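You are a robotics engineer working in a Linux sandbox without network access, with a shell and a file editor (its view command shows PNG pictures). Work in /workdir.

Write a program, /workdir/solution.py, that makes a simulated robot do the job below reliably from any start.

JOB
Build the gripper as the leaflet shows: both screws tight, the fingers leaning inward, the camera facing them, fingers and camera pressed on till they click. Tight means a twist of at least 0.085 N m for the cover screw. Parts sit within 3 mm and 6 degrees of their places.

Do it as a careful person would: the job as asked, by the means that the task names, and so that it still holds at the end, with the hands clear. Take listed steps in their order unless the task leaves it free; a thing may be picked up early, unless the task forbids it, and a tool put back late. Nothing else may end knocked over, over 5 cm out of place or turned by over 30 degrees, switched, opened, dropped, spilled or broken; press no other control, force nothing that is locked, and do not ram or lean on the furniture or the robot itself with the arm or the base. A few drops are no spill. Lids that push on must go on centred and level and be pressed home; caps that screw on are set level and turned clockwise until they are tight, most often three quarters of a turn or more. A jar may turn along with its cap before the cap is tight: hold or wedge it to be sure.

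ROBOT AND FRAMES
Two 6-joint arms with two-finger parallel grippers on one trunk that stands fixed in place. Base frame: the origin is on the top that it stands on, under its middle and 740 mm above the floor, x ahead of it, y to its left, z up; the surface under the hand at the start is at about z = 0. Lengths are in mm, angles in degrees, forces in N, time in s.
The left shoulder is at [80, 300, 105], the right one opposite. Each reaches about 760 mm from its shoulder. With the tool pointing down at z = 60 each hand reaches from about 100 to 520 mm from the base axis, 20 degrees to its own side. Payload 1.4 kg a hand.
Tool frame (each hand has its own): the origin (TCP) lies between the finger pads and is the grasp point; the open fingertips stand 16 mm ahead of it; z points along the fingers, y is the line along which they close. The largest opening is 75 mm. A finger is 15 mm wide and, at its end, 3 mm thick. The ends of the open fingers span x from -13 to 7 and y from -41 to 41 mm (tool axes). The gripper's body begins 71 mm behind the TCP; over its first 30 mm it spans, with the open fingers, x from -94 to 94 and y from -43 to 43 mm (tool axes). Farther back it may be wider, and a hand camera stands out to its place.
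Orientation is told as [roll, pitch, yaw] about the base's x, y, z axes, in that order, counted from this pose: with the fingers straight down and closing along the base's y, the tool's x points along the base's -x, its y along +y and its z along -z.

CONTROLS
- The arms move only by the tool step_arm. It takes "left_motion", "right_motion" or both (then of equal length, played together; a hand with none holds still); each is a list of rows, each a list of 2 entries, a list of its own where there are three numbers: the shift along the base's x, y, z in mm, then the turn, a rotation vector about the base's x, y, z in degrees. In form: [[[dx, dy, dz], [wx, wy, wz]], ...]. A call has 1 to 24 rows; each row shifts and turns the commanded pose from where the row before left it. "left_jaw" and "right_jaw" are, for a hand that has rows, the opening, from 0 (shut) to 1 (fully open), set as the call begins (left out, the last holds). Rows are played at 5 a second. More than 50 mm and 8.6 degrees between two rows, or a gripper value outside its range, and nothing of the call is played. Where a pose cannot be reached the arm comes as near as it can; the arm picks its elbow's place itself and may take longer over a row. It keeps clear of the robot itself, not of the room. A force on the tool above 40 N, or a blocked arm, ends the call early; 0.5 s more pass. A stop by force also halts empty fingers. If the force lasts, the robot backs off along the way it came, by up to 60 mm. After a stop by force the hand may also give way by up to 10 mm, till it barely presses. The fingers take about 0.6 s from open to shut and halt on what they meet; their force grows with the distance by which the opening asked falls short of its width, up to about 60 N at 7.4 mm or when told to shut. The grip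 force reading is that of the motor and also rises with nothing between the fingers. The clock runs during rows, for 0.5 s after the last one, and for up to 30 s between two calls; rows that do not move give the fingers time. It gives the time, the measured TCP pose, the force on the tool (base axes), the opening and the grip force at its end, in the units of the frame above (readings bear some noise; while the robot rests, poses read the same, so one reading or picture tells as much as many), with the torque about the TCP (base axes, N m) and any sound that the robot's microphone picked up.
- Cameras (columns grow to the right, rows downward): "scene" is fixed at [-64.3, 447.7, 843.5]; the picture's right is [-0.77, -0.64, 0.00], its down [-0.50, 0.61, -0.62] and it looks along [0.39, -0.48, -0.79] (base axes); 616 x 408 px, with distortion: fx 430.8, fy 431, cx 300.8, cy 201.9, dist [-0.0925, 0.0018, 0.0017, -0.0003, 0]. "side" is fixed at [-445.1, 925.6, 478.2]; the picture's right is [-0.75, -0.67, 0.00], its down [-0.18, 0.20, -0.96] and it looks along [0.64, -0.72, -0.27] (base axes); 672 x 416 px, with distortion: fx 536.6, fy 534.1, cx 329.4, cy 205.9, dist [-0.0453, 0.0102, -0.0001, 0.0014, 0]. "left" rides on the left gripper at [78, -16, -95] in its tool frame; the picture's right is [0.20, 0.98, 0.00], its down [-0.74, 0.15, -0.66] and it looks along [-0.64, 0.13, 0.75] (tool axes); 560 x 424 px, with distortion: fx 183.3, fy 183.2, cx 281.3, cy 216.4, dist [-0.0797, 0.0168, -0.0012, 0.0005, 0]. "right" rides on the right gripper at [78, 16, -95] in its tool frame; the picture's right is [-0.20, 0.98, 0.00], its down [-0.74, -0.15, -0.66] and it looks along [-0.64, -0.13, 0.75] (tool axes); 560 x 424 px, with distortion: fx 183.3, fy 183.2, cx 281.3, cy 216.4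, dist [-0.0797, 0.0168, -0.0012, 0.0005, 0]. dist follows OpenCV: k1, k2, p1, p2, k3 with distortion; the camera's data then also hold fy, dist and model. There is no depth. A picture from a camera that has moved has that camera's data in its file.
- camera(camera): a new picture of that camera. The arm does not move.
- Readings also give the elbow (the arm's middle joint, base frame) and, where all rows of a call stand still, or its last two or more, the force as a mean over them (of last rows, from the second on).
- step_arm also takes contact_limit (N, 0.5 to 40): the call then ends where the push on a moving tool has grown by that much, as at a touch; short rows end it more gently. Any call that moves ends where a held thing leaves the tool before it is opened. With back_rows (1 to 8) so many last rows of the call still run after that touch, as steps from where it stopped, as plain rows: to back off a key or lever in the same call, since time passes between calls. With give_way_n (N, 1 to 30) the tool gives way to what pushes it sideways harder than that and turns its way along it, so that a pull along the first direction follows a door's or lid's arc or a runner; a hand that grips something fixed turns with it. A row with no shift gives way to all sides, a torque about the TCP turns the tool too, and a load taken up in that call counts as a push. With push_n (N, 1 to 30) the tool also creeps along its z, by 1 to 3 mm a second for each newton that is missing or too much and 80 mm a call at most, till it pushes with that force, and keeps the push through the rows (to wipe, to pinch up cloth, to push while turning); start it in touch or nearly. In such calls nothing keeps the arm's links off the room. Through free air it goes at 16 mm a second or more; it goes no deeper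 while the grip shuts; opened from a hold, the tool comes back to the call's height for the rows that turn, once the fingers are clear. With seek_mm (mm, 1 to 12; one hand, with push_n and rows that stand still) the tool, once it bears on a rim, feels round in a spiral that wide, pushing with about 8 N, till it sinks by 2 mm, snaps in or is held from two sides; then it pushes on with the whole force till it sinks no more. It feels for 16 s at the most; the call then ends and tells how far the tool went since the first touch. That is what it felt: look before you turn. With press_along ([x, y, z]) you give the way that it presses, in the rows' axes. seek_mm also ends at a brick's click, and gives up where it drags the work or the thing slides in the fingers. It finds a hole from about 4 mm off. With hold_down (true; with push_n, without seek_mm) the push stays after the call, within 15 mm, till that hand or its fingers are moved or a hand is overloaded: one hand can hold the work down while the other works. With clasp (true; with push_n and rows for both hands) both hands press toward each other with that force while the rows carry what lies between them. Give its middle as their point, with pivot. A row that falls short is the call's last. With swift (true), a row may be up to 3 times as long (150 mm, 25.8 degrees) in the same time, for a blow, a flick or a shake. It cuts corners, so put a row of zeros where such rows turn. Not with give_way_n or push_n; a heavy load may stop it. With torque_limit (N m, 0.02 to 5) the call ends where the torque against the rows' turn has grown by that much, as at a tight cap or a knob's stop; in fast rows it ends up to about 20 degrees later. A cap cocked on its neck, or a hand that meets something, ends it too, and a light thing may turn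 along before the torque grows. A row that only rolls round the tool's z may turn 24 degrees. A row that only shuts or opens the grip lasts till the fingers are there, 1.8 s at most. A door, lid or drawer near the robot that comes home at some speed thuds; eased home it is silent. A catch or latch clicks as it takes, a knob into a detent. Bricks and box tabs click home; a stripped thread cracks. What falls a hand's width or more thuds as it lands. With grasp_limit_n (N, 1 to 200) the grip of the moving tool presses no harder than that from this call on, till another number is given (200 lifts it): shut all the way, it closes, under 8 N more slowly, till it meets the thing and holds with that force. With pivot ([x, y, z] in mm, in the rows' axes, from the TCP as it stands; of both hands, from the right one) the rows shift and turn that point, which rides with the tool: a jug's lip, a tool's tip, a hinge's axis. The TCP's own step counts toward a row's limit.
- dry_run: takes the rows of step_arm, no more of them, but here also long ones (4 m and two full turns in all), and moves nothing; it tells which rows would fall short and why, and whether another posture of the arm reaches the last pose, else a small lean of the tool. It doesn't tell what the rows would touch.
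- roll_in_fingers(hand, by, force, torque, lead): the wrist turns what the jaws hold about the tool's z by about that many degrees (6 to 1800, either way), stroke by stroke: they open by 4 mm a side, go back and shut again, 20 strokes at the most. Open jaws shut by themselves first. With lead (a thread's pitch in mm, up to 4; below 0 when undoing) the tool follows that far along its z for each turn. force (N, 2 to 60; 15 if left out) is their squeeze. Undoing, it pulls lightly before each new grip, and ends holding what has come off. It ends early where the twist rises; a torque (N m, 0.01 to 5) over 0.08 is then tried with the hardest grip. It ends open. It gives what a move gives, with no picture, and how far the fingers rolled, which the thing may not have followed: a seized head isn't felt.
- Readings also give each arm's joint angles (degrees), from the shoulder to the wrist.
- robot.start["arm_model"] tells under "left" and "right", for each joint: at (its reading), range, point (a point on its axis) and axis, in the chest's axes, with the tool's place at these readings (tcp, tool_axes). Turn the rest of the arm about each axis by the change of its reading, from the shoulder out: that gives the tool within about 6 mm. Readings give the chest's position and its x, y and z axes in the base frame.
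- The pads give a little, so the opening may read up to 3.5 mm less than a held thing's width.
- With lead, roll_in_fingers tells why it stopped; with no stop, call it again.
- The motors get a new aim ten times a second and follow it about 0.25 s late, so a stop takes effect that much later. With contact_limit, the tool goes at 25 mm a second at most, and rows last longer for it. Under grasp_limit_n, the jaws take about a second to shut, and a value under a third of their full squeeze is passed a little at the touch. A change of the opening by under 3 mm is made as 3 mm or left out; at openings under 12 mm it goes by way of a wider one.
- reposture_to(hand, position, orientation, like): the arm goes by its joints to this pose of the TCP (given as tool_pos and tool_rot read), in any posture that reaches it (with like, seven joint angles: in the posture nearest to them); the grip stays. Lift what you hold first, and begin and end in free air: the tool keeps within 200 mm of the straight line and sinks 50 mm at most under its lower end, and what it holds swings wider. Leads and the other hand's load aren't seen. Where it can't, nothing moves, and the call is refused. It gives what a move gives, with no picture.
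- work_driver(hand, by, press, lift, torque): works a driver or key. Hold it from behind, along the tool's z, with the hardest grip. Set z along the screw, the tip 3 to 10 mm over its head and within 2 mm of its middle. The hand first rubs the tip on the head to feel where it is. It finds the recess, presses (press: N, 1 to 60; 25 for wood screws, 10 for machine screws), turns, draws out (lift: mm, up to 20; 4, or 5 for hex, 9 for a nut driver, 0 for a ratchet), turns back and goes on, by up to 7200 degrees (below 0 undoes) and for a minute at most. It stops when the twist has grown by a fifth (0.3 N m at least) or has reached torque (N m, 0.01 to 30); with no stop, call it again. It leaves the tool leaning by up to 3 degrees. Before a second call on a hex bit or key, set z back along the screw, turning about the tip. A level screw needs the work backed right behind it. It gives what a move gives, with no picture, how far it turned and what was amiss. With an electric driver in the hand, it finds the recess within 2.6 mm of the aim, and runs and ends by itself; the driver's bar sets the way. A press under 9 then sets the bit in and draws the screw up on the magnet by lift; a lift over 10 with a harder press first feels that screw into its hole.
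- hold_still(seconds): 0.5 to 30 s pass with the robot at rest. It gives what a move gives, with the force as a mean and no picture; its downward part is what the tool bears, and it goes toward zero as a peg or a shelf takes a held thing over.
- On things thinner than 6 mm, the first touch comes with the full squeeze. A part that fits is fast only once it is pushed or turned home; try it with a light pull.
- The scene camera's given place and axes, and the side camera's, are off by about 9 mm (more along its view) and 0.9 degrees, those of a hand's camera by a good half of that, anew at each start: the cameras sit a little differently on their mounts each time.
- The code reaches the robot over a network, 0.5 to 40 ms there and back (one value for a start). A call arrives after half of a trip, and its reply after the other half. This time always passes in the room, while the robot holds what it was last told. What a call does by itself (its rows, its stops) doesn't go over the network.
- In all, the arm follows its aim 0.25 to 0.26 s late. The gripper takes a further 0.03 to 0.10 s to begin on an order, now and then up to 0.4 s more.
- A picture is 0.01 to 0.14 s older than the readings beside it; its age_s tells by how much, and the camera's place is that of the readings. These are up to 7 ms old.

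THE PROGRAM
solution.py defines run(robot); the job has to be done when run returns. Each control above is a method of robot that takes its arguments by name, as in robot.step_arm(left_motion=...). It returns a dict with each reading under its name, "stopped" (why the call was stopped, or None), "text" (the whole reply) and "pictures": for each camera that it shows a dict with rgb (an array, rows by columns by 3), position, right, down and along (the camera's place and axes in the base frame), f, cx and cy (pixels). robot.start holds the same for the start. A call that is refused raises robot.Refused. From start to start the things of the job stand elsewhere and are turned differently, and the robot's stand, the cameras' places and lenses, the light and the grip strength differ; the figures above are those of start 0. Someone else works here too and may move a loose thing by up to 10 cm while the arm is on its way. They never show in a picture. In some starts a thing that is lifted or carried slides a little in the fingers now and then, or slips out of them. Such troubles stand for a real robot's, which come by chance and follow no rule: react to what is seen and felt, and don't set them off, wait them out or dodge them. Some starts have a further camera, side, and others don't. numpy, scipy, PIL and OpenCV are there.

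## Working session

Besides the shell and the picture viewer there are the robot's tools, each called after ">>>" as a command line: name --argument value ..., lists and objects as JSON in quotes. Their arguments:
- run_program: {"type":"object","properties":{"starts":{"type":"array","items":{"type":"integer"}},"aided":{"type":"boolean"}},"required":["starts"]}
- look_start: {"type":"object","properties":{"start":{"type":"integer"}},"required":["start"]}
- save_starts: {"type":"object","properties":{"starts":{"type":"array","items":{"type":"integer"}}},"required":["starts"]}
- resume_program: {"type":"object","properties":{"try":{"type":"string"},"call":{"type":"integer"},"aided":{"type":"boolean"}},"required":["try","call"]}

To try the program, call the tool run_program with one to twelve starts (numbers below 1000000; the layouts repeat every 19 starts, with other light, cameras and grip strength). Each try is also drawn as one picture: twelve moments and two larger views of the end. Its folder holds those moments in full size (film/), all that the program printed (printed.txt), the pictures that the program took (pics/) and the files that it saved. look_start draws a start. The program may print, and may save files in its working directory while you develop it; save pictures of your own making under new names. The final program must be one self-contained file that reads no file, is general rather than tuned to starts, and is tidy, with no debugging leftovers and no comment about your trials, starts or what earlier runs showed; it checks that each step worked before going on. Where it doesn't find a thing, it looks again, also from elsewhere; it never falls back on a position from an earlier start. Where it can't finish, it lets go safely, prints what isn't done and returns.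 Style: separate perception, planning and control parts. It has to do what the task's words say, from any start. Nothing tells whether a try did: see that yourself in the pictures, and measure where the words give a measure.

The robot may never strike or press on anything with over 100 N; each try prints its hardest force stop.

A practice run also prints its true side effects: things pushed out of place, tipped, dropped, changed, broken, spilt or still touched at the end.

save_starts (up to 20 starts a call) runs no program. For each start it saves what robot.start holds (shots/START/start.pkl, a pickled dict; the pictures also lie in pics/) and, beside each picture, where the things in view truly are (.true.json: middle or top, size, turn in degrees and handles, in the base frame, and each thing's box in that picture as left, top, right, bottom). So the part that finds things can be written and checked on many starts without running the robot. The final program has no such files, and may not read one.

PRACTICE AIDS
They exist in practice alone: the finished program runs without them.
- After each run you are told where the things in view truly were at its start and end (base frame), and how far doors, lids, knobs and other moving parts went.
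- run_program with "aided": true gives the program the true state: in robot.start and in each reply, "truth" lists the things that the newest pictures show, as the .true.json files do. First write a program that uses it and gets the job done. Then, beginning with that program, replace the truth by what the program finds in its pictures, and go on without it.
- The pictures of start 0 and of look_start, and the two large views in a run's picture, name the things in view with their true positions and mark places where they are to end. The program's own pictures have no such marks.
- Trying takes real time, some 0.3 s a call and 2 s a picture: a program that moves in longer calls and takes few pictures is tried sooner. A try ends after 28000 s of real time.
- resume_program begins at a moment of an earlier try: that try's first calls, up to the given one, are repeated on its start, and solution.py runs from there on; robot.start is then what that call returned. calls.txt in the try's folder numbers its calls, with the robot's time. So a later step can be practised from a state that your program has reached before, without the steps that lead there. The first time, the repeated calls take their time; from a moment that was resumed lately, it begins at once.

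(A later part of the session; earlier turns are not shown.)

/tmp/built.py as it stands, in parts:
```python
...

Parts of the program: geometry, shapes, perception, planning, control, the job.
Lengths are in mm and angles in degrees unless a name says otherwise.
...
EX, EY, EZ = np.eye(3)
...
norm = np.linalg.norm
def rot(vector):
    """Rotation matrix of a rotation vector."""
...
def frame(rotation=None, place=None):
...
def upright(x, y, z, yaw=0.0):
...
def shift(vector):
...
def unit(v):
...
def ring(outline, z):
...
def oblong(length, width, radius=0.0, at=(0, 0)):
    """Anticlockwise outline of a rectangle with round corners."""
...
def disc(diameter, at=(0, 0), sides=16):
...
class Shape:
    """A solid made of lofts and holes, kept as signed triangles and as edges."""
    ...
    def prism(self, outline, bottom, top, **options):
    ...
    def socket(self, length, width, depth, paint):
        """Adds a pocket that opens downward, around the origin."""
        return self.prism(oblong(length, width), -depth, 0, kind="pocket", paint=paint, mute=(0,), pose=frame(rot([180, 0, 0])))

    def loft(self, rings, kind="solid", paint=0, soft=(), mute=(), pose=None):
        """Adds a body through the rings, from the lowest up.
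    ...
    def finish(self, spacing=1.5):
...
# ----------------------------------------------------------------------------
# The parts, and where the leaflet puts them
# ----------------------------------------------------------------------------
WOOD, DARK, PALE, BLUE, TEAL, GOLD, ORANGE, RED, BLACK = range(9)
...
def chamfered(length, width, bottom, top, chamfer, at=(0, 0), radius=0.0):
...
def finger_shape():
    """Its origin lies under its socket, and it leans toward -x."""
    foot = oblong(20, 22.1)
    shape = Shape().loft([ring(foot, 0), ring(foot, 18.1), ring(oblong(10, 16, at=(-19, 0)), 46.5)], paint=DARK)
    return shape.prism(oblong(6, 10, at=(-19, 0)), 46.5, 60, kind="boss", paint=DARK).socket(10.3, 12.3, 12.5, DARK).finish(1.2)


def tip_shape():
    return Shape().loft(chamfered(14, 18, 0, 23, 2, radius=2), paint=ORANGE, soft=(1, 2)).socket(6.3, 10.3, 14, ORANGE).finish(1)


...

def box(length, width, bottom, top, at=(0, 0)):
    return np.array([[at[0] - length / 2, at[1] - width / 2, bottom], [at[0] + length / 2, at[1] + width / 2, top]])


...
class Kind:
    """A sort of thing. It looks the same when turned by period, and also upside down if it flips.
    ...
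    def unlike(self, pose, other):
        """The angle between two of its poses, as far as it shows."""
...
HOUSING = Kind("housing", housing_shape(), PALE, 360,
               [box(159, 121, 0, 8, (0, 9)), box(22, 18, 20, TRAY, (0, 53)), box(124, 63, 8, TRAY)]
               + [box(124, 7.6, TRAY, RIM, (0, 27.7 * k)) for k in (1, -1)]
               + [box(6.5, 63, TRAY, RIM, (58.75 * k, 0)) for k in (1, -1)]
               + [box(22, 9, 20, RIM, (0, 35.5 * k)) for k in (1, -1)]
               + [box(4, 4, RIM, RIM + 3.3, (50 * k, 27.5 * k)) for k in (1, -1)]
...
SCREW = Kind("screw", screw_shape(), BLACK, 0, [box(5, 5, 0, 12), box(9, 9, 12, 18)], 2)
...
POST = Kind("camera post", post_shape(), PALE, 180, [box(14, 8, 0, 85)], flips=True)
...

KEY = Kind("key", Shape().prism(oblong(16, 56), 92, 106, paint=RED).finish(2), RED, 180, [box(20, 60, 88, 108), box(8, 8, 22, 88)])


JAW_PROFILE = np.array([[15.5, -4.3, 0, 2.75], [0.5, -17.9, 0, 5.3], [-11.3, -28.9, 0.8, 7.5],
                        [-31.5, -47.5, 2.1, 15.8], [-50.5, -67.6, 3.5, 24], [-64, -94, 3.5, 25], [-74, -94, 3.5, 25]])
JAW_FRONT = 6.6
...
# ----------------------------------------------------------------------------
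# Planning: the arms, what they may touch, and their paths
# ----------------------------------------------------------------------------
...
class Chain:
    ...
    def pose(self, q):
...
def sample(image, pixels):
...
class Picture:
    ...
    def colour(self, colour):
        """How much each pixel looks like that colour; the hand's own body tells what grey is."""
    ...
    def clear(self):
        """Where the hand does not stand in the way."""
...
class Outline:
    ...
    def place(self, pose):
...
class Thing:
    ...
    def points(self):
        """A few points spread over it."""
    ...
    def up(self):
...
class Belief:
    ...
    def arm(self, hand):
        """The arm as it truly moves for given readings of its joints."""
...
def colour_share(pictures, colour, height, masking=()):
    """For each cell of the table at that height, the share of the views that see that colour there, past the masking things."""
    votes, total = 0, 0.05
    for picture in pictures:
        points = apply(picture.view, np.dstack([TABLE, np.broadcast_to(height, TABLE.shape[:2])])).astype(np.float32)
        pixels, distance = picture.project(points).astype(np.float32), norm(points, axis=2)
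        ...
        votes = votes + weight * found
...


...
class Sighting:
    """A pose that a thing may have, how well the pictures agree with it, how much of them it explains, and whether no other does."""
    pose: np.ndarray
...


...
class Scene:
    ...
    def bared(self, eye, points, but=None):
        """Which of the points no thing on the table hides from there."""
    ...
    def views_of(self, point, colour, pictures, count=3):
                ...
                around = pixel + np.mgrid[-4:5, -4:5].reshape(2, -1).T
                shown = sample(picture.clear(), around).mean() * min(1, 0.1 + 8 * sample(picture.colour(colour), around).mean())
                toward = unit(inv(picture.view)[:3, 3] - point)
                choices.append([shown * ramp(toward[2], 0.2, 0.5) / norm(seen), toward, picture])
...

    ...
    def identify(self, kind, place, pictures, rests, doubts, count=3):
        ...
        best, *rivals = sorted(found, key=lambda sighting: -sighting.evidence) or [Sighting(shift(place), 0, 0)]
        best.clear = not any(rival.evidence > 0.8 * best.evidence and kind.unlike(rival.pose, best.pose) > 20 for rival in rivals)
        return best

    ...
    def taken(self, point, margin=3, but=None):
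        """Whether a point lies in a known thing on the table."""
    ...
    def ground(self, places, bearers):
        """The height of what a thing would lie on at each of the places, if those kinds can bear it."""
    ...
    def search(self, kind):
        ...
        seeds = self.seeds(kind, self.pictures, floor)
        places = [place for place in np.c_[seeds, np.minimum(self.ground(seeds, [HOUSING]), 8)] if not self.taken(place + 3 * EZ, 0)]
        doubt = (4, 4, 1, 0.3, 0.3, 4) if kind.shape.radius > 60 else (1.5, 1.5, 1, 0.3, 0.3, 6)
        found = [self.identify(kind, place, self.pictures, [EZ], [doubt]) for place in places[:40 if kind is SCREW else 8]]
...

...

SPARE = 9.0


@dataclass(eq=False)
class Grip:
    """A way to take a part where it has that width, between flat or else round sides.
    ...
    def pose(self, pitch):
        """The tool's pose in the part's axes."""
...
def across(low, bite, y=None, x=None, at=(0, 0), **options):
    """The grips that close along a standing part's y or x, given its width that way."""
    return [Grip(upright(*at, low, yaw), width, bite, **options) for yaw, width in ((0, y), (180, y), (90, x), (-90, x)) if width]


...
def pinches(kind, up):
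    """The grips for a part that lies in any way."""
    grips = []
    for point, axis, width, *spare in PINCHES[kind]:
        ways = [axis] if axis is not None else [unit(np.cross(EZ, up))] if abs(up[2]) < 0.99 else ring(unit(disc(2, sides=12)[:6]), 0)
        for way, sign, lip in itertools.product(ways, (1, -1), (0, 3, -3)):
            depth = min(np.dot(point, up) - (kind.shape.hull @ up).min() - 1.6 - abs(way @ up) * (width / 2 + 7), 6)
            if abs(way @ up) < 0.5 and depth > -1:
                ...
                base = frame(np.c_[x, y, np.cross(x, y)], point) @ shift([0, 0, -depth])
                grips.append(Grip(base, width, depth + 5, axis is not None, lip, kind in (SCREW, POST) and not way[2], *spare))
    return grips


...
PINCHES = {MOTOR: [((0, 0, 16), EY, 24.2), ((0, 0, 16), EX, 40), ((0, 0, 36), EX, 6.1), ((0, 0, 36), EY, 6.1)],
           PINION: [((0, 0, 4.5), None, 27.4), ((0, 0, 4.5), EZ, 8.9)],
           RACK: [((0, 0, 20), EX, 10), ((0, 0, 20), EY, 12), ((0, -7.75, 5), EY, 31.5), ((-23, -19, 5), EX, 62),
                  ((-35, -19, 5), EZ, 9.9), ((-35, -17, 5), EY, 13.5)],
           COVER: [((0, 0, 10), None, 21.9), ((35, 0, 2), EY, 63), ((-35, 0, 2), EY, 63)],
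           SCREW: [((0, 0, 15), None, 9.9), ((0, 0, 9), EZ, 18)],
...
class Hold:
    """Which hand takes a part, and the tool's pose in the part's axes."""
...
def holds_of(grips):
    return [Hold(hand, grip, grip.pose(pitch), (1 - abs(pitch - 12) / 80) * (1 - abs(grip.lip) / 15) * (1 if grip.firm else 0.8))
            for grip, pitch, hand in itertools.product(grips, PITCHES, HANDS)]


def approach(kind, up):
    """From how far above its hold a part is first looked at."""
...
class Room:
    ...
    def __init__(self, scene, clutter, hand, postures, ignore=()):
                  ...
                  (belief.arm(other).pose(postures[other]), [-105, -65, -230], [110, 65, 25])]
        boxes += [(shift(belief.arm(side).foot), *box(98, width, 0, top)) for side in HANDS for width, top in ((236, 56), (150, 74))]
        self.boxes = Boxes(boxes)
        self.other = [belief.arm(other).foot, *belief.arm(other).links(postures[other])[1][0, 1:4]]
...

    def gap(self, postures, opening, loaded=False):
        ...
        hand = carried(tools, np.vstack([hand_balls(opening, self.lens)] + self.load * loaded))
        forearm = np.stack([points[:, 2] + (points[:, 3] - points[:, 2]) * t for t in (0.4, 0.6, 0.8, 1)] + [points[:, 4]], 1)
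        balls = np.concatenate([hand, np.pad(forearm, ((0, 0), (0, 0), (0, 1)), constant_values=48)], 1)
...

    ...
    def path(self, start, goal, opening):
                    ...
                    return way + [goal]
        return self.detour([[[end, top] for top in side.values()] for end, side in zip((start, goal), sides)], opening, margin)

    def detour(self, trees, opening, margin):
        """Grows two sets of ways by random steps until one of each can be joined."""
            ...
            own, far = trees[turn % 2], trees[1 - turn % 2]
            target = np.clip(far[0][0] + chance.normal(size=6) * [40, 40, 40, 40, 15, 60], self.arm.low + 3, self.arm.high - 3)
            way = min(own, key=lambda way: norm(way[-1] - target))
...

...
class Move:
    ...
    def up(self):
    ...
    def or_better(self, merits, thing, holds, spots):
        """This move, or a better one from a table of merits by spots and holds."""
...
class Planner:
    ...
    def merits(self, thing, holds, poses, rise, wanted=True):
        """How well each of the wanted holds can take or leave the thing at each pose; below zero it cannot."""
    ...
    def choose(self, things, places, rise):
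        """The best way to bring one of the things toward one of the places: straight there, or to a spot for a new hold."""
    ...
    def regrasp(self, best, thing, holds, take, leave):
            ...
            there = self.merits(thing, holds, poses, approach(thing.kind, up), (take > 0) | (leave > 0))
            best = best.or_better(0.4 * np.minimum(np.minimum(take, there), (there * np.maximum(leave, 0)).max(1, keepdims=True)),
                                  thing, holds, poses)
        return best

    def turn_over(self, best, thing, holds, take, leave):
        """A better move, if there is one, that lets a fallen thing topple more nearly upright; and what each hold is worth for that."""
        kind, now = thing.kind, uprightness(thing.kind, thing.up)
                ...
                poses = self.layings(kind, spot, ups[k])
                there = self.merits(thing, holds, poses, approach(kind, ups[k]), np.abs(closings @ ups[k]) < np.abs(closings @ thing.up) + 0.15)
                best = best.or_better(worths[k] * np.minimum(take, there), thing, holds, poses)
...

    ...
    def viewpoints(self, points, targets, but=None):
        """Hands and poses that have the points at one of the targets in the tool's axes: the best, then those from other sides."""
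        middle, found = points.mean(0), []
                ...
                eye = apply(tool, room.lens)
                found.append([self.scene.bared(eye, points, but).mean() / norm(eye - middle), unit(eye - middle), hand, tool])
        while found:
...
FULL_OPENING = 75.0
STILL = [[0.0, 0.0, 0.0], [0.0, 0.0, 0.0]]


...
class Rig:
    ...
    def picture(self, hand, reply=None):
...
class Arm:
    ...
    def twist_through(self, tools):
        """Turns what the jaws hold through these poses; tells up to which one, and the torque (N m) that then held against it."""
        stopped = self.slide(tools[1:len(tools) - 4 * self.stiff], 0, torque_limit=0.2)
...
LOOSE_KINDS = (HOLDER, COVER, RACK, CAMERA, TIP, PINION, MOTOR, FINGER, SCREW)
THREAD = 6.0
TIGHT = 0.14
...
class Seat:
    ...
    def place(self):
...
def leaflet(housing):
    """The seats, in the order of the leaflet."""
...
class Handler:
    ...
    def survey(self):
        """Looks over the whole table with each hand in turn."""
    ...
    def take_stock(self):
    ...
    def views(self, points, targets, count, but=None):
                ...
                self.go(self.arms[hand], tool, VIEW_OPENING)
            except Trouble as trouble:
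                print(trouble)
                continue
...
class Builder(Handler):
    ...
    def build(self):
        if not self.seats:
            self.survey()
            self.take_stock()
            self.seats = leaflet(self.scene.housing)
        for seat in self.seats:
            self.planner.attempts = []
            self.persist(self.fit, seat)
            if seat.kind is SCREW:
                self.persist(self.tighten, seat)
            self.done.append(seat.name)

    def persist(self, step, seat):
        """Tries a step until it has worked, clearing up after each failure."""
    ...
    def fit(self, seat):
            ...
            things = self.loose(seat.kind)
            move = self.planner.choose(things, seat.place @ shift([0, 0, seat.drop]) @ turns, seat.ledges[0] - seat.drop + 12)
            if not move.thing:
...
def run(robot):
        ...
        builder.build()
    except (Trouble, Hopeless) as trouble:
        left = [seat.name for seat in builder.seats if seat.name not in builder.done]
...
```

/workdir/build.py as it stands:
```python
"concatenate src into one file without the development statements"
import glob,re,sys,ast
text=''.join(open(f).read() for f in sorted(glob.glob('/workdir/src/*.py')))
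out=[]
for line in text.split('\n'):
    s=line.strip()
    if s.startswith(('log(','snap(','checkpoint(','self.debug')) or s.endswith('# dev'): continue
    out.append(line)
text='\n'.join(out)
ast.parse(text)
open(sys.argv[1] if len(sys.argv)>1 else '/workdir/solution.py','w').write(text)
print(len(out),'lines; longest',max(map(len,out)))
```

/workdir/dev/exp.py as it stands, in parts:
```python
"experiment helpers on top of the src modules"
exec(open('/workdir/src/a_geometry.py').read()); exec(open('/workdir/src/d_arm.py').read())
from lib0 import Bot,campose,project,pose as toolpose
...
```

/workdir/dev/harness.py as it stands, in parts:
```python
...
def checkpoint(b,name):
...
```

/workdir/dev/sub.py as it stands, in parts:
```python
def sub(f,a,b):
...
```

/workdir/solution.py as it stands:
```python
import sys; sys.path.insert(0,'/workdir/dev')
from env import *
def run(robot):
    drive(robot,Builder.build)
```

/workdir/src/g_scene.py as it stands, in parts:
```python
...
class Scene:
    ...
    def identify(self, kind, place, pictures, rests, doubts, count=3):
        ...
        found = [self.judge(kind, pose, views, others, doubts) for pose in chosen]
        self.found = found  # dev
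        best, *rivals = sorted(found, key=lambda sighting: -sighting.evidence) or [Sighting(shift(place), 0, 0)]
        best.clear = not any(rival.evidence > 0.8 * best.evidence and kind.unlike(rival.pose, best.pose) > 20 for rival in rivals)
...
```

```bash
cd /workdir; cat src/e_vision.py src/f_belief.py
```

```text
# ----------------------------------------------------------------------------
# Perception: pictures, and shapes laid over them
# ----------------------------------------------------------------------------

def ramp(value, zero, one):
    return np.clip((value - zero) / (one - zero), 0, 1)


def sample(image, pixels):
    flat = pixels.reshape(-1, 2).astype(np.float32)
    rows = np.pad(flat, ((0, -len(flat) % 1000 or 1000), (0, 0))).reshape(-1, 1000, 2)
    values = cv2.remap(image, rows, None, cv2.INTER_LINEAR, borderMode=cv2.BORDER_REPLICATE)
    return values.reshape((-1,) + image.shape[2:])[:len(flat)].reshape(pixels.shape[:-1] + image.shape[2:])


class Picture:
    """One picture of a hand camera, with the postures and openings that go with it."""

    def __init__(self, data, hand, postures, openings):
        self.hand, self.postures, self.openings = hand, postures, openings
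        self.rgb = data["rgb"].astype(np.float32)
        self.size = np.array(self.rgb.shape[1::-1])
        self.focal, self.centre = np.array([data["f"], data["fy"]]), np.array([data["cx"], data["cy"]])
        self.distortion = data["dist"]
        self.eye = None
        self.view = None
        self._maps = {}

    def project(self, points):
        depth = np.maximum(points[..., 2], 1e-3)
        x, y = np.clip(points[..., 0] / depth, -3, 3), np.clip(points[..., 1] / depth, -3, 3)
        k1, k2, p1, p2, k3 = self.distortion
        r2 = x * x + y * y
        gain = 1 + r2 * (k1 + r2 * (k2 + r2 * k3))
        return self.centre + self.focal * np.stack([x * gain + 2 * p1 * x * y + p2 * (r2 + 2 * x * x),
                                                    y * gain + 2 * p2 * x * y + p1 * (r2 + 2 * y * y)], -1)

    def shows(self, points, border=4):
        pixels = self.project(points)
        return (points[..., 2] > 15) & ((pixels > border) & (pixels < self.size - 1 - border)).all(-1)

    def colour(self, colour):
        """How much each pixel looks like that colour; the hand's own body tells what grey is."""
        if colour not in self._maps:
            smooth = cv2.GaussianBlur(self.rgb, (0, 0), 0.7)
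            logs = np.log(smooth + 10)
            height, width = logs.shape[:2]
            body = slice(int(0.91 * height), height - 3), slice(int(0.42 * width), int(0.58 * width))
            red, blue = (c - np.median(c[body]) for c in (logs[..., 0] - logs[..., 1], logs[..., 2] - logs[..., 1]))
            warmth, tint = 1.96 * red - 3.11 * blue, np.abs(0.85 * red + 0.53 * blue)
            wood = ramp(warmth, 0.45, 0.7) * ramp(warmth, 1.9, 1.6) * ramp(tint, 0.1, 0.06)
            level = smooth[..., 1] / np.median(smooth[..., 1][wood > 0.5] if wood.max() > 0.5 else 140)
            wood *= ramp(level, 0.25, 0.35)
            grey = (1 - wood) * ramp(warmth, 1.2, 0.9) * ramp(warmth, -1.0, -0.6) * ramp(tint, 0.22, 0.14)
            maps = {WOOD: wood, DARK: grey * ramp(level, 0.95, 0.7), PALE: grey * ramp(level, 0.35, 0.55),
                    BLUE: ramp(blue, 0.15, 0.3) * ramp(red, -0.05, -0.15),
                    TEAL: ramp(red, -0.15, -0.35) * ramp(blue + 0.2 * red, 0.15, 0.05),
                    GOLD: ramp(blue, -0.36, -0.5) * ramp(red + 0.3 * blue, 0.25, 0.15),
                    ORANGE: ramp(red, 0.3, 0.45) * ramp(blue, -0.2, -0.32) * ramp(red + 0.3 * blue, 0.15, 0.25),
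                    RED: ramp(red, 0.3, 0.5) * ramp(blue, -0.32, -0.2)}
            plain = ramp(np.hypot(red, blue), 0.4, 0.3)
            maps[BLACK] = plain * ramp(level + 0.25 * wood, 0.75, 0.5)
            maps[DARK] = np.maximum(maps[DARK], plain * ramp(level, 0.4, 0.3))
            self._maps.update({name: value.astype(np.float32) for name, value in maps.items()})
        return self._maps[colour]

    def slopes(self):
        """The squared colour gradients xx, xy and yy."""
        if "slopes" not in self._maps:
            smooth = cv2.GaussianBlur(self.rgb, (0, 0), 0.9)
            gx, gy = cv2.Sobel(smooth, -1, 1, 0) / 8, cv2.Sobel(smooth, -1, 0, 1) / 8
            self._maps["slopes"] = np.dstack([(gx * gx).sum(2), (gx * gy).sum(2), (gy * gy).sum(2)])
        return self._maps["slopes"]

    def own_hand(self):
        """The jaws and the palm, each with its pose as this camera sees it."""
        half = self.openings[self.hand] / 2
        return [(jaw, self.eye @ shift([0, side * half, 0])) for side, jaw in JAWS.items()] + [(PALM, self.eye)]

    def clear(self):
        """Where the hand does not stand in the way."""
        if "clear" not in self._maps:
            covered = np.zeros(self.rgb.shape[:2], np.uint8)
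            steps = np.linspace(0, 1, 6)[:, None, None, None]
            for shape, pose in self.own_hand():
                corners = apply(pose, shape.corners)
                rims = corners + steps * (np.roll(corners, -1, axis=1) - corners)
                for rim in self.project(rims).transpose(1, 2, 0, 3).reshape(len(corners), -1, 2):
                    cv2.fillPoly(covered, [np.clip(rim, -4000, 4000).astype(np.int32)], 1)
            self._maps["clear"] = 1 - cv2.dilate(covered, np.ones((7, 7))).astype(np.float32)
        return self._maps["clear"]

    def silhouettes(self, things, margin):
        """The pixels that things on the table take up."""
        covered = np.zeros(self.rgb.shape[:2], np.uint8)
        for thing in things:
            for low, high in thing.kind.boxes:
                corners = apply(self.view @ thing.pose, list(itertools.product(*zip(low - margin, high + margin))))
                if corners[:, 2].min() > 20:
                    cv2.fillConvexPoly(covered, cv2.convexHull(self.project(corners).astype(np.int32)), 1)
        return covered


class Outline:
    """The edges of a shape that a picture should show, the shape being posed in the camera's axes."""

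    def __init__(self, picture, shape, pose, others=(), most=None):
        self.picture, self.shape = picture, shape
        eye = inv(pose)[:3, 3]
        toward = eye - shape.point
        first, second = (toward * shape.first).sum(1) > 0, (toward * shape.second).sum(1) > 0
        k = np.flatnonzero((first != second) | (first & shape.crease))
        stride = 1 if most is None else len(k) // most + 1
        k = k[::stride]
        k = k[picture.shows(apply(pose, shape.point[k]))]
        k = k[~shape.hides(eye, shape.point[k])]
        self.possible = max(len(k), 1)
        for other, its_pose in others:
            k = k[~other.hides(inv(its_pose)[:3, 3], apply(inv(its_pose) @ pose, shape.point[k]), spare=1.2)]
        self.index, self.rim = k, (first != second)[k]
        self.point, self.paint = shape.point[k], shape.paint[k]
        self.outward = (shape.first + shape.second)[k]
        self.share = stride * shape.length[k] * np.where(shape.soft[k] & ~self.rim, 0.15, 1)
        self.place(pose)

    def place(self, pose):
        self.pose = pose
        self.pixel = self.picture.project(apply(pose, self.point))
        along = self.flow(self.shape.tangent[self.index])
        self.normal = unit(along[:, ::-1] * [-1, 1])
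        self.normal *= np.where((self.flow(self.outward) * self.normal).sum(1) < 0, -1, 1)[:, None]
        self.weight = norm(along, axis=1) * self.share

    def flow(self, motion):
        """Pixels moved for a motion of the points, given in the shape's axes."""
        return (self.picture.project(apply(self.pose, self.point + 0.05 * motion)) - self.pixel) / 0.05

    def gradient(self):
        """How a small motion of the shape moves each edge across itself."""
        by_shift = np.stack([(self.flow(axis) * self.normal).sum(1) for axis in np.eye(3)], 1)
        return np.c_[by_shift, np.radians(np.cross(self.point, by_shift))]

    def bias(self):
        """The covariance of what blur and shading may feign: a small shape's distance and tilt above all."""
        middle = np.average(self.point, 0, self.weight)
        extent = np.average(((self.pixel - np.average(self.pixel, 0, self.weight)) ** 2).sum(1), 0, self.weight) + 10
        ray = middle - inv(self.pose)[:3, 3]
        along = np.outer(ray, ray)
        bias = np.zeros((6, 6))
        bias[:3, :3] = along * (20 / extent) ** 2 + np.eye(3) * (ray @ ray) * (0.15 / self.picture.focal[0]) ** 2
        bias[3:, 3:] = (np.eye(3) - along / (ray @ ray)) * (500 / extent) ** 2 + np.eye(3) * 50 / extent
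        return adjoint(shift(middle)) @ bias @ adjoint(shift(middle)).T

    def edge_score(self, moved=0.0):
        xx, xy, yy = np.moveaxis(sample(self.picture.slopes(), self.pixel + moved), -1, 0)
        nx, ny = self.normal.T
        across = np.maximum(xx * nx * nx + 2 * xy * nx * ny + yy * ny * ny, 0)
        across, lengthwise = np.sqrt(across), np.sqrt(np.maximum(xx + yy - across, 0))
        return ((across - lengthwise) / (across + lengthwise + 8)) @ self.weight / (self.weight.sum() + 5)

    def colour_score(self, moved=0.0, gap=1.5, contrast=1.0):
        """The mean of the right colour just inside the rim, less that just outside."""
        total = np.zeros(np.shape(moved)[:-2])
        for paint in np.unique(self.paint[self.rim]):
            k = self.rim & (self.paint == paint)
            pixels, colour = (self.pixel + moved)[..., k, :], self.picture.colour(paint)
            inside, outside = (sample(colour, pixels + side * gap * self.normal[k]) for side in (-1, 1))
            total = total + (inside - contrast * outside) @ self.weight[k]
        return total / (self.weight[self.rim].sum() + 5)

    def find_edges(self, reach):
        """Distance in pixels to the likeliest edge near each point, and its sharpness."""
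        steps = np.arange(-reach - 1, reach + 1.01, 0.5)
        line = self.pixel[:, None] + steps[:, None] * self.normal[:, None]
        beside = 0.7 * (self.normal[:, ::-1] * [1, -1])[:, None]
        profile = sum(cv2.remap(self.picture.rgb, (line + k * beside).astype(np.float32), None, cv2.INTER_CUBIC,
                                borderMode=cv2.BORDER_REPLICATE) for k in (-1, 0, 1)) / 3
        slope = norm(profile[:, 2:] - profile[:, :-2], axis=2) / np.sqrt(3)
        before, middle, after = slope[:, :-2], slope[:, 1:-1], slope[:, 2:]
        steps = steps[2:-2]
        merit = ((middle >= before) & (middle > after)) * np.sqrt(middle) * np.exp(-(steps / reach) ** 2)
        best = np.arange(len(merit)), merit.argmax(1)
        a, b, c = before[best], middle[best], after[best]
        offset = steps[best[1]] + 0.25 * (a - c) / np.minimum(a - 2 * b + c, -1e-6)
        return np.clip(offset, -reach, reach), (merit[best] > 0) * b * b / (b * b + 36)


@dataclass
class Fit:
    """A shape fitted to a picture: its pose, what the edges tell about it, and how well they agree."""
    pose: np.ndarray
    information: np.ndarray
    pull: np.ndarray
    agreement: float
    score: float
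    length: float
    bare: float

    @property
    def merit(self):
        return self.agreement * self.score

    @property
    def quality(self):
        """From 0.95 on, the picture can be taken to show the shape there."""
        return self.agreement + min(self.score, 0.45)


EDGE_WEIGHT = 3.0


def best_shift(outline, reach):
    """The pose, moved across the view by up to reach pixels, that suits the picture best."""
    pose = outline.pose
    centre = apply(pose, outline.point).mean(0)
    first = unit(np.cross(EY, centre))
    ways = np.array([first, np.cross(unit(centre), first)]) @ pose[:3, :3]
    flows = np.array([outline.flow(way) for way in ways])
    scale = norm(flows, axis=2).mean(1)
    steps = np.linspace(-reach, reach, 2 * int(min(reach, 14)) + 1)
    grid = np.stack(np.meshgrid(steps, steps), -1).reshape(-1, 2)
    moved = np.tensordot(grid / scale, flows, 1)
    score = outline.edge_score(moved) + 0.5 * outline.colour_score(moved) - 0.04 * (grid ** 2).sum(1) / reach ** 2
    return pose @ shift(grid[score.argmax()] / scale @ ways)


def fit_shape(picture, shape, expected, doubt, others=(), start=None):
    """Lays a shape on the edges of a picture; doubt is the covariance of its expected pose."""
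    pose = expected if start is None else start
    outline = Outline(picture, shape, pose, others, most=250)
    if outline.weight.sum() < 15:
        return None
    slope = outline.gradient()
    reach = 3 * np.sqrt(np.percentile(((slope @ doubt) * slope).sum(1), 75))
    if reach > 2:
        pose = best_shift(outline, min(reach, 28))
    stiffness = np.linalg.inv(doubt + 1e-6 * np.eye(6))
    reaches = [5, 4, 3] * int(reach > 6) + [3, 2.5] * int(reach > 2) + [2, 2, 1.5, 1.5]
    for turn, reach in enumerate(reaches):
        if turn % 3 == 0:
            outline = Outline(picture, shape, pose, others)
            if outline.weight.sum() < 15:
                return None
        outline.place(pose)
        offset, sharpness = outline.find_edges(reach)
        slope, step, away = outline.gradient(), np.zeros(6), as_step(inv(expected) @ pose)
        for _ in range(4):
            miss = offset - slope @ step
            weight = EDGE_WEIGHT * outline.weight * sharpness / (1 + (miss / (0.3 * reach)) ** 2) ** 2
            information = (slope * weight[:, None]).T @ slope
            step = np.linalg.solve(information + stiffness, slope.T @ (weight * offset) - stiffness @ away)
        pose = pose @ nudge(step)
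    miss = offset - slope @ step
    outline.place(pose)
    length = outline.weight.sum()
    agreement = (outline.weight * ramp(sharpness, 0.05, 0.3) * ramp(np.abs(miss), 0.8, 0.4)).sum() / length
    score = outline.edge_score() + 0.5 * outline.colour_score()
    trust = np.linalg.inv(np.eye(6) * (1 + weight.sum() / 600) + information @ outline.bias())
    return Fit(pose, trust @ information, trust @ slope.T @ (weight * miss), agreement, score, length,
               len(outline.index) / outline.possible)


# ----------------------------------------------------------------------------
# Perception: where the hands, their cameras and the things truly are
# ----------------------------------------------------------------------------

HANDS = ("left", "right")


def read_pose(reading, hand):
    axes = Rotation.from_euler("xyz", reading[hand + "_tool_rot"], degrees=True).as_matrix()
    return frame(axes @ TOOL_DOWN, reading[hand + "_tool_pos"])


def camera_pose(data):
    return frame(orthonormal(np.array([data["right"], data["down"], data["along"]]).T), data["position"])


def spread(*sigmas):
    return np.diag(np.square(np.array(sigmas, float)))


def level_spread(kind, pose, *sigmas):
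    """The covariance of a thing's pose, given for its middle along and about the level and the upright axes."""
    into = adjoint(frame(pose[:3, :3].T, kind.shape.middle))
    return into @ spread(*sigmas) @ into.T


@dataclass(eq=False)
class Thing:
    """Its pose is in the base frame, or in the tool frame while a hand holds it. It is clear if no other pose looks much the same."""
    kind: "Kind"
    pose: np.ndarray
    rows: slice
    hand: str = None
    fitted: bool = False
    clear: bool = True

    @property
    def points(self):
        """A few points spread over it."""
        points = self.kind.shape.point
        return apply(self.pose, points[::len(points) // 24 + 1])

    @property
    def middle(self):
        return apply(self.pose, self.kind.shape.middle)

    @property
    def up(self):
        return self.pose[2, :3]

    @property
    def standing(self):
        return self.up[2] > 0.99


class Belief:
    """A Kalman filter over the arms' errors, the cameras' mounts and the things' poses.

    An arm's errors are its joints' offsets, their play, and the misplacement of its foot.
    """
    SAG = [0, 0.85, -1.7, 1.5, 0, 0] + [0] * 6 + [0, 0, -6, 0, -0.85, 0]
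    OFFSET = [0.5, 0.35, 0.5, 2.5, 1.2, 2.5]
    PLAY = [0.1, 0.03, 0.03, 0.06, 0.06, 0.07]
    FADE = [0.5, 15, 15, 15, 10, 5]
    FOOT = [12, 4, 2.5, 0.3, 0.3, 0.01]

    def __init__(self, start):
        chest = shift(start["chest position"])
        self.chains = {hand: Chain(start["arm_model"][hand], chest) for hand in HANDS}
        self.mounts = {hand: inv(read_pose(start, hand)) @ camera_pose(start["pictures"][hand]) for hand in HANDS}
        self.errors = {hand: np.array(self.SAG) for hand in HANDS}
        self.last = {hand: self.posture(start, hand) for hand in HANDS}
        self.things = []
        self.cov = np.zeros((0, 0))
        self.arm_rows = {hand: self._grow(spread(*self.OFFSET, *self.PLAY, *self.FOOT)) for hand in HANDS}
        self.mount_rows = {hand: self._grow(spread(4, 4, 6, 0.3, 0.3, 0.3)) for hand in HANDS}
        for hand in HANDS:
            self.absorb(partial(self.tool, hand, self.last[hand]), read_pose(start, hand), spread(0.4, 0.4, 0.3, 0, 0, 0))

    def _grow(self, block):
        size = len(self.cov)
        self.cov = np.pad(self.cov, (0, len(block)))
        self.cov[size:, size:] = block
        return slice(size, len(self.cov))

    def posture(self, reading, hand):
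        """The joint angles that give the pose as it is read."""
        angles = np.array(reading[hand + "_joint angles"])[JOINTS]
        return self.chains[hand].solve(read_pose(reading, hand), angles)[0][0]

    def add(self, kind, pose, doubt):
        self.things.append(Thing(kind, pose, self._grow(doubt)))
        return self.things[-1]

    def reset(self, thing, pose, doubt, hand=None):
        self.cov[thing.rows], self.cov[:, thing.rows] = 0, 0
        self.cov[thing.rows, thing.rows] = doubt
        thing.pose, thing.hand = pose, hand

    def loosen(self, thing, doubt):
        self.cov[thing.rows, thing.rows] += doubt

    def relabel(self, thing, turn):
        """Gives a thing other axes, in which it looks the same."""
        into = adjoint(inv(turn))
        thing.pose = thing.pose @ turn
        self.cov[thing.rows] = into @ self.cov[thing.rows]
        self.cov[:, thing.rows] = self.cov[:, thing.rows] @ into.T

    def moved(self, hand, posture):
        """Lets the play of the joints fade as the arm moves on."""
        kept = np.exp(-norm(posture - self.last[hand]) / np.array(self.FADE))
        rows = np.arange(6, 12) + self.arm_rows[hand].start
        self.errors[hand][6:12] *= kept
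        self.cov[rows] *= kept[:, None]
        self.cov[:, rows] *= kept
        self.cov[rows, rows] += (1 - kept ** 2) * np.square(self.PLAY)
        self.last[hand] = posture

    def arm(self, hand):
        """The arm as it truly moves for given readings of its joints."""
        chain, errors = self.chains[hand], self.errors[hand]
        return chain.corrected(shift(chain.foot) @ nudge(errors[12:]) @ shift(-chain.foot), errors[:6] + errors[6:12])

    def tool(self, hand, posture):
        """The tool's true pose, and how that depends on what the filter holds."""
        arm = self.arm(hand)
        tool = arm.pose(posture)
        by_joint = (arm.rates(posture, tool[:3, 3]).reshape(6, 2, 3) @ tool[:3, :3]).reshape(6, 6).T
        slope = np.zeros((6, len(self.cov)))
        slope[:, self.arm_rows[hand]] = np.hstack([by_joint, by_joint, adjoint(inv(tool) @ shift(arm.foot))])
        return tool, slope

    def camera(self, hand, posture):
        tool, slope = self.tool(hand, posture)
        slope = adjoint(inv(self.mounts[hand])) @ slope
        slope[:, self.mount_rows[hand]] += np.eye(6)
        return tool @ self.mounts[hand], slope

    def located(self, thing, postures):
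        pose, slope = thing.pose, np.zeros((6, len(self.cov)))
        if thing.hand:
            tool, slope = self.tool(thing.hand, postures[thing.hand])
            pose, slope = tool @ thing.pose, adjoint(inv(thing.pose)) @ slope
        slope[:, thing.rows] += np.eye(6)
        return pose, slope

    def relative(self, thing, other, postures):
        """The thing's pose in the other's axes."""
        (pose, slope), (base, by_base) = self.located(thing, postures), self.located(other, postures)
        pose = inv(base) @ pose
        return pose, slope - adjoint(inv(pose)) @ by_base

    def hand_over(self, thing, hand, postures):
        """From now on the thing goes with that hand, or with the table if there is none."""
        pose, slope = self.located(thing, postures)
        if hand:
            tool, by_tool = self.tool(hand, postures[hand])
            pose = inv(tool) @ pose
            slope = slope - adjoint(inv(pose)) @ by_tool
        link = slope @ self.cov
        self.cov[thing.rows], self.cov[:, thing.rows] = link, link.T
        self.cov[thing.rows, thing.rows] = link @ slope.T
        thing.pose, thing.hand = pose, hand

    def seen(self, thing, picture):
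        """The thing's pose in the camera's axes."""
        camera, by_camera = self.camera(picture.hand, picture.postures[picture.hand])
        pose, slope = self.located(thing, picture.postures)
        pose = inv(camera) @ pose
        return pose, slope - adjoint(inv(pose)) @ by_camera

    def seen_hand(self, hand):
        slope = np.zeros((6, len(self.cov)))
        slope[:, self.mount_rows[hand]] = -adjoint(self.mounts[hand])
        return inv(self.mounts[hand]), slope

    def aim(self, picture):
        """Tells a picture where it was taken from."""
        picture.eye = inv(self.mounts[picture.hand])
        picture.view = inv(self.camera(picture.hand, picture.postures[picture.hand])[0])

    def _apply(self, step):
        for hand in HANDS:
            self.errors[hand] = self.errors[hand] + step[self.arm_rows[hand]]
            self.mounts[hand] = self.mounts[hand] @ nudge(step[self.mount_rows[hand]])
        for thing in self.things:
            thing.pose = thing.pose @ nudge(step[thing.rows])

    def absorb(self, predict, pose, information, pull=np.zeros(6)):
        """Takes in a measured pose; predict gives the expected one and its slope."""
        total = np.zeros(len(self.cov))
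        for _ in range(2):
            expected, slope = predict()
            link = self.cov @ slope.T
            gain = link @ np.linalg.inv(np.eye(6) + information @ slope @ link)
            step = gain @ (pull + information @ (as_step(inv(expected) @ pose) + slope @ total))
            self._apply(step - total)
            total = step
        self.cov -= gain @ information @ link.T
        self.cov = (self.cov + self.cov.T) / 2

    def assume(self, predict, pose, sigmas, about=(0, 0, 0)):
        """Takes in that a pose is known, to within sigmas for shifts of a point and turns about it."""
        into = adjoint(shift(np.negative(about)))
        self.absorb(predict, pose, into.T @ np.diag(1 / np.square(sigmas)) @ into)

    def in_hand(self, thing):
        slope = np.zeros((6, len(self.cov)))
        slope[:, thing.rows] = np.eye(6)
        return thing.pose, slope

    def clamp(self, thing, hold):
        """Takes in that the jaws have centred a part and squared it to their pads."""
        grip = hold.grip
        axes = grip.base @ shift([0, 0, grip.bite / 2])
        if not grip.flat:
            axes[:3, :3] = np.c_[np.cross(axes[:3, 1], EZ), axes[:3, 1], EZ]
        away = as_step(inv(thing.pose @ axes) @ inv(hold.pose) @ axes)
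        squared = np.array([0, 1, 0, 1, 0, grip.flat])
        pose = thing.pose @ axes @ nudge(away * squared) @ inv(axes)
        self.loosen(thing, adjoint(axes) @ spread(0.25, 30, 0.25, 30, 0.5, 30 if grip.flat else 1.5) @ adjoint(axes).T)
        into = adjoint(inv(axes))
        self.absorb(partial(self.in_hand, thing), pose, into.T @ np.diag(squared * 25.0) @ into)

    def surprise(self, predict, pose, information):
        """By how many standard deviations a measured pose misses the expected one."""
        expected, slope = predict()
        miss = as_step(inv(expected) @ pose)
        return np.sqrt(miss @ np.linalg.solve(np.eye(6) + information @ slope @ self.cov @ slope.T, information @ miss))
```

```bash
cd /workdir/dev; cat sub.py; cp -r ../src ../keep/src_040; cat > tidy1.py <<'E'
from sub import *
sub('a_geometry','Parts of the program: geometry, shapes, perception, planning, control, the job.','Parts of the program: models (geometry, shapes, parts, arms), perception, planning, control, the job.')
sub('b_shape','''        return self.prism(oblong(length, width), -depth, 0, kind="pocket", paint=paint, mute=(0,), pose=frame(rot([180, 0, 0])))''',
'''        downward = frame(rot([180, 0, 0]))
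        return self.prism(oblong(length, width), -depth, 0, kind="pocket", paint=paint, mute=(0,), pose=downward)''')
sub('c_parts','''    return shape.prism(oblong(6, 10, at=(-19, 0)), 46.5, 60, kind="boss", paint=DARK).socket(10.3, 12.3, 12.5, DARK).finish(1.2)''',
'''    shape.prism(oblong(6, 10, at=(-19, 0)), 46.5, 60, kind="boss", paint=DARK)
    return shape.socket(10.3, 12.3, 12.5, DARK).finish(1.2)''')
sub('c_parts','''    return Shape().loft(chamfered(14, 18, 0, 23, 2, radius=2), paint=ORANGE, soft=(1, 2)).socket(6.3, 10.3, 14, ORANGE).finish(1)''',
'''    shape = Shape().loft(chamfered(14, 18, 0, 23, 2, radius=2), paint=ORANGE, soft=(1, 2))
    return shape.socket(6.3, 10.3, 14, ORANGE).finish(1)''')
sub('c_parts','''])


KEY = Kind("key", Shape().prism(oblong(16, 56), 92, 106, paint=RED).finish(2), RED, 180, [box(20, 60, 88, 108), box(8, 8, 22, 88)])
''','''])
KEY = Kind("key", key_shape(), RED, 180, [box(20, 60, 88, 108), box(8, 8, 22, 88)])
''')
sub('c_parts','''def box(length''','''def key_shape():
    """Only its handle."""
    return Shape().prism(oblong(16, 56), 92, 106, paint=RED).finish(2)


def box(length''')
sub('c_parts','# The parts, and where the leaflet puts them','# The parts')
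sub('d_arm','# Planning: the arms, what they may touch, and their paths','# The arms: their kinematics and their bulk')
sub('f_belief','''    """Its pose is in the base frame, or in the tool frame while a hand holds it. It is clear if no other pose looks much the same."""
    kind: "Kind"''','''    """Its pose is in the base frame, or in the tool frame while a hand holds it.

    It is clear if no other pose looks much the same.
    """
    kind: Kind''')
sub('g_scene','''"""For each cell of the table at that height, the share of the views that see that colour there, past the masking things."""''',
'''"""For each cell of the table at that height, the share of the unmasked views that see that colour there."""''')
sub('g_scene','''    """A pose that a thing may have, how well the pictures agree with it, how much of them it explains, and whether no other does."""''',
'''    """A pose that a thing may have, how well the pictures agree with it, and how much of them it explains.

    It is clear if no other pose explains nearly as much.
    """''')
sub('g_scene','''                shown = sample(picture.clear(), around).mean() * min(1, 0.1 + 8 * sample(picture.colour(colour), around).mean())
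''','''                clear, coloured = (sample(image, around).mean() for image in (picture.clear(), picture.colour(colour)))
                shown = clear * min(1, 0.1 + 8 * coloured)
''')
sub('g_scene','''        self.found = found  # dev
''','')
sub('g_scene','''        best.clear = not any(rival.evidence > 0.8 * best.evidence and kind.unlike(rival.pose, best.pose) > 20 for rival in rivals)''',
'''        best.clear = not any(rival.evidence > 0.8 * best.evidence and kind.unlike(rival.pose, best.pose) > 20
                             for rival in rivals)''')
sub('g_scene','''        places = [place for place in np.c_[seeds, np.minimum(self.ground(seeds, [HOUSING]), 8)] if not self.taken(place + 3 * EZ, 0)]''',
'''        places = [place for place in np.c_[seeds, np.minimum(self.ground(seeds, [HOUSING]), 8)]
                  if not self.taken(place + 3 * EZ, 0)]''')
sub('i_plan','''

SPARE = 9.0''','''

# ----------------------------------------------------------------------------
# Planning: holds, free room, paths, and the way of a part to its seat
# ----------------------------------------------------------------------------

SPARE = 9.0''')
sub('i_plan','''    return [Grip(upright(*at, low, yaw), width, bite, **options) for yaw, width in ((0, y), (180, y), (90, x), (-90, x)) if width]''',
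'''    return [Grip(upright(*at, low, yaw), width, bite, **options)
            for yaw, width in ((0, y), (180, y), (90, x), (-90, x)) if width]''')
sub('i_plan','''    grips = []
    for point, axis, width, *spare in PINCHES[kind]:
        ways = [axis] if axis is not None else [unit(np.cross(EZ, up))] if abs(up[2]) < 0.99 else ring(unit(disc(2, sides=12)[:6]), 0)
''','''    grips = []
    diameters = [unit(np.cross(EZ, up))] if abs(up[2]) < 0.99 else ring(unit(disc(2, sides=12)[:6]), 0)
    for point, axis, width, *spare in PINCHES[kind]:
        ways = diameters if axis is None else [axis]
''')
sub('i_plan','''                grips.append(Grip(base, width, depth + 5, axis is not None, lip, kind in (SCREW, POST) and not way[2], *spare))''',
'''                firm = kind in (SCREW, POST) and not way[2]
                grips.append(Grip(base, width, depth + 5, axis is not None, lip, firm, *spare))''')
sub('i_plan','''    return [Hold(hand, grip, grip.pose(pitch), (1 - abs(pitch - 12) / 80) * (1 - abs(grip.lip) / 15) * (1 if grip.firm else 0.8))
            for grip''','''    def liking(grip, pitch):
        return (1 - abs(pitch - 12) / 80) * (1 - abs(grip.lip) / 15) * (1 if grip.firm else 0.8)

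    return [Hold(hand, grip, grip.pose(pitch), liking(grip, pitch))
            for grip''')
sub('i_plan','''        boxes += [(shift(belief.arm(side).foot), *box(98, width, 0, top)) for side in HANDS for width, top in ((236, 56), (150, 74))]''',
'''        boxes += [(shift(belief.arm(side).foot), *box(98, width, 0, top))
                  for side in HANDS for width, top in ((236, 56), (150, 74))]''')
sub('i_plan','''        forearm = np.stack([points[:, 2] + (points[:, 3] - points[:, 2]) * t for t in (0.4, 0.6, 0.8, 1)] + [points[:, 4]], 1)''',
'''        elbow, wrist = points[:, 2], points[:, 3]
        forearm = np.stack([elbow + (wrist - elbow) * t for t in (0.4, 0.6, 0.8, 1)] + [points[:, 4]], 1)''')
sub('i_plan','''        return self.detour([[[end, top] for top in side.values()] for end, side in zip((start, goal), sides)], opening, margin)''',
'''        trees = [[[end, top] for top in side.values()] for end, side in zip((start, goal), sides)]
        return self.detour(trees, opening, margin)''')
sub('i_plan','''            target = np.clip(far[0][0] + chance.normal(size=6) * [40, 40, 40, 40, 15, 60], self.arm.low + 3, self.arm.high - 3)''',
'''            target = far[0][0] + chance.normal(size=6) * [40, 40, 40, 40, 15, 60]
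            target = np.clip(target, self.arm.low + 3, self.arm.high - 3)''')
sub('i_plan','''            best = best.or_better(0.4 * np.minimum(np.minimum(take, there), (there * np.maximum(leave, 0)).max(1, keepdims=True)),
                                  thing, holds, poses)''','''            onward = (there * np.maximum(leave, 0)).max(1, keepdims=True)
            best = best.or_better(0.4 * np.minimum(np.minimum(take, there), onward), thing, holds, poses)''')
sub('i_plan','''"""A better move, if there is one, that lets a fallen thing topple more nearly upright; and what each hold is worth for that."""''',
'''"""A better move, if any, that lets a fallen thing topple more nearly upright; and each hold's worth for that."""''')
sub('i_plan','''                there = self.merits(thing, holds, poses, approach(kind, ups[k]), np.abs(closings @ ups[k]) < np.abs(closings @ thing.up) + 0.15)''',
'''                level = np.abs(closings @ ups[k]) < np.abs(closings @ thing.up) + 0.15
                there = self.merits(thing, holds, poses, approach(kind, ups[k]), level)''')
sub('i_plan','''"""Hands and poses that have the points at one of the targets in the tool's axes: the best, then those from other sides."""''',
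'''"""Hands and poses that have the points at a target in the tool's axes: the best, then those from other sides."""''')
sub('i_plan','''                found.append([self.scene.bared(eye, points, but).mean() / norm(eye - middle), unit(eye - middle), hand, tool])''',
'''                merit = self.scene.bared(eye, points, but).mean() / norm(eye - middle)
                found.append([merit, unit(eye - middle), hand, tool])''')
sub('j_control','''STILL = [[0.0, 0.0, 0.0], [0.0, 0.0, 0.0]]
''','')
sub('j_control','''"""Turns what the jaws hold through these poses; tells up to which one, and the torque (N m) that then held against it."""''',
'''"""Turns what the jaws hold through these poses; tells up to which one, and the torque (N m) against it there."""''')
sub('k_job','''            move = self.planner.choose(things, seat.place @ shift([0, 0, seat.drop]) @ turns, seat.ledges[0] - seat.drop + 12)''',
'''            places = seat.place @ shift([0, 0, seat.drop]) @ turns
            move = self.planner.choose(things, places, seat.ledges[0] - seat.drop + 12)''')
sub('k_job','''        if not self.seats:
            self.survey()
            checkpoint(self, "survey")
            self.take_stock()
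            self.seats = leaflet(self.scene.housing)
            checkpoint(self, "stock")
        for seat in self.seats:
            if seat.name in self.done:  # dev
''','''        if self.seats: return self.go_on()  # dev
        self.survey()
        checkpoint(self, "survey")
        self.take_stock()
        self.seats = leaflet(self.scene.housing)
        checkpoint(self, "stock")
        self.go_on()  # dev
    def go_on(self):  # dev
        for seat in self.seats:
            if seat.name in self.done:  # dev
''')
sub('k_job','''            except Trouble as trouble:
                print(f"{seat.name}: {trouble}")''','''            except MISHAPS as trouble:
                print(f"{seat.name}: {trouble}")
                log(__import__("traceback").format_exc() * (not isinstance(trouble, Trouble)))''')
sub('k_job','''                step()
            except Trouble as trouble:''','''                step()
            except MISHAPS as trouble:''')
sub('k_job','''    except (Trouble, Hopeless) as trouble:''','''    except (Hopeless, *MISHAPS) as trouble:''')
sub('k_job','''THREAD = 6.0''','''MISHAPS = (Trouble, ArithmeticError, LookupError, ValueError, cv2.error)
THREAD = 6.0''')
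sub('k_job','''            self.done.append(seat.name)
''','''            self.done.append(seat.name)
            print(f"The {seat.name} is in place.")
''')
E
python tidy1.py; cd ..; python build.py /tmp/built.py; python dev/lint.py /tmp/built.py; awk 'length>125' /tmp/built.py; grep -n -A14 'def build' /tmp/built.py
```

```text
def sub(f,a,b):
    f='/workdir/src/'+f; t=open(f).read(); assert t.count(a)==1,(f,a,t.count(a)); open(f,'w').write(t.replace(a,b))
def between(f,a,z,b):
    "replace from a up to (not including) z; z=None: to the end"
    f='/workdir/src/'+f; t=open(f).read(); assert t.count(a)==1,(f,a,t.count(a)); i=t.index(a); j=len(t) if z is None else t.index(z,i+len(a)); open(f,'w').write(t[:i]+b+t[j:])
2579 lines; longest 144
unused def run 2569
unused global STILL
        return self.prism(oblong(length, width), -depth, 0, kind="pocket", paint=paint, mute=(0,), pose=frame(rot([180, 0, 0])))
    return shape.prism(oblong(6, 10, at=(-19, 0)), 46.5, 60, kind="boss", paint=DARK).socket(10.3, 12.3, 12.5, DARK).finish(1.2)
    return Shape().loft(chamfered(14, 18, 0, 23, 2, radius=2), paint=ORANGE, soft=(1, 2)).socket(6.3, 10.3, 14, ORANGE).finish(1)
KEY = Kind("key", Shape().prism(oblong(16, 56), 92, 106, paint=RED).finish(2), RED, 180, [box(20, 60, 88, 108), box(8, 8, 22, 88)])
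    """Its pose is in the base frame, or in the tool frame while a hand holds it. It is clear if no other pose looks much the same."""
    """For each cell of the table at that height, the share of the views that see that colour there, past the masking things."""
    """A pose that a thing may have, how well the pictures agree with it, how much of them it explains, and whether no other does."""
                shown = sample(picture.clear(), around).mean() * min(1, 0.1 + 8 * sample(picture.colour(colour), around).mean())
        best.clear = not any(rival.evidence > 0.8 * best.evidence and kind.unlike(rival.pose, best.pose) > 20 for rival in rivals)
        places = [place for place in np.c_[seeds, np.minimum(self.ground(seeds, [HOUSING]), 8)] if not self.taken(place + 3 * EZ, 0)]
    return [Grip(upright(*at, low, yaw), width, bite, **options) for yaw, width in ((0, y), (180, y), (90, x), (-90, x)) if width]
        ways = [axis] if axis is not None else [unit(np.cross(EZ, up))] if abs(up[2]) < 0.99 else ring(unit(disc(2, sides=12)[:6]), 0)
                grips.append(Grip(base, width, depth + 5, axis is not None, lip, kind in (SCREW, POST) and not way[2], *spare))
    return [Hold(hand, grip, grip.pose(pitch), (1 - abs(pitch - 12) / 80) * (1 - abs(grip.lip) / 15) * (1 if grip.firm else 0.8))
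        boxes += [(shift(belief.arm(side).foot), *box(98, width, 0, top)) for side in HANDS for width, top in ((236, 56), (150, 74))]
        forearm = np.stack([points[:, 2] + (points[:, 3] - points[:, 2]) * t for t in (0.4, 0.6, 0.8, 1)] + [points[:, 4]], 1)
        return self.detour([[[end, top] for top in side.values()] for end, side in zip((start, goal), sides)], opening, margin)
            target = np.clip(far[0][0] + chance.normal(size=6) * [40, 40, 40, 40, 15, 60], self.arm.low + 3, self.arm.high - 3)
            best = best.or_better(0.4 * np.minimum(np.minimum(take, there), (there * np.maximum(leave, 0)).max(1, keepdims=True)),
        """A better move, if there is one, that lets a fallen thing topple more nearly upright; and what each hold is worth for that."""
                there = self.merits(thing, holds, poses, approach(kind, ups[k]), np.abs(closings @ ups[k]) < np.abs(closings @ thing.up) + 0.15)
        """Hands and poses that have the points at one of the targets in the tool's axes: the best, then those from other sides."""
                found.append([self.scene.bared(eye, points, but).mean() / norm(eye - middle), unit(eye - middle), hand, tool])
        """Turns what the jaws hold through these poses; tells up to which one, and the torque (N m) that then held against it."""
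            move = self.planner.choose(things, seat.place @ shift([0, 0, seat.drop]) @ turns, seat.ledges[0] - seat.drop + 12)
2418:    def build(self):
2419-        if not self.seats:
2420-            self.survey()
2421-            self.take_stock()
2422-            self.seats = leaflet(self.scene.housing)
2423-        for seat in self.seats:
2424-            self.planner.attempts = []
2425-            self.persist(self.fit, seat)
2426-            if seat.kind is SCREW:
2427-                self.persist(self.tighten, seat)
2428-            self.done.append(seat.name)
2429-
2430-    def persist(self, step, seat):
2431-        """Tries a step until it has worked, clearing up after each failure."""
2432-        for _ in range(12):Traceback (most recent call last):
  File "/workdir/dev/tidy1.py", line 2, in <module>
    sub('a_geometry','Parts of the program: geometry, shapes, perception, planning, control, the job.','Parts of the program: models (geometry, shapes, parts, arms), perception, planning, control, the job.')
    ~~~^^^^^^^^^^^^^^^^^^^^^^^^^^^^^^^^^^^^^^^^^^^^^^^^^^^^^^^^^^^^^^^^^^^^^^^^^^^^^^^^^^^^^^^^^^^^^^^^^^^^^^^^^^^^^^^^^^^^^^^^^^^^^^^^^^^^^^^^^^^^^^^^^^^^^^^^^^^^^^^^^^^^^^^^^^^^^^^^^^^^^^^^^^^^^^^^^^^^^^^^
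  File "/workdir/dev/sub.py", line 2, in sub
    f='/workdir/src/'+f; t=open(f).read(); assert t.count(a)==1,(f,a,t.count(a)); open(f,'w').write(t.replace(a,b))
                           ~~~~^^^
FileNotFoundError: [Errno 2] No such file or directory: '/workdir/src/a_geometry'
```

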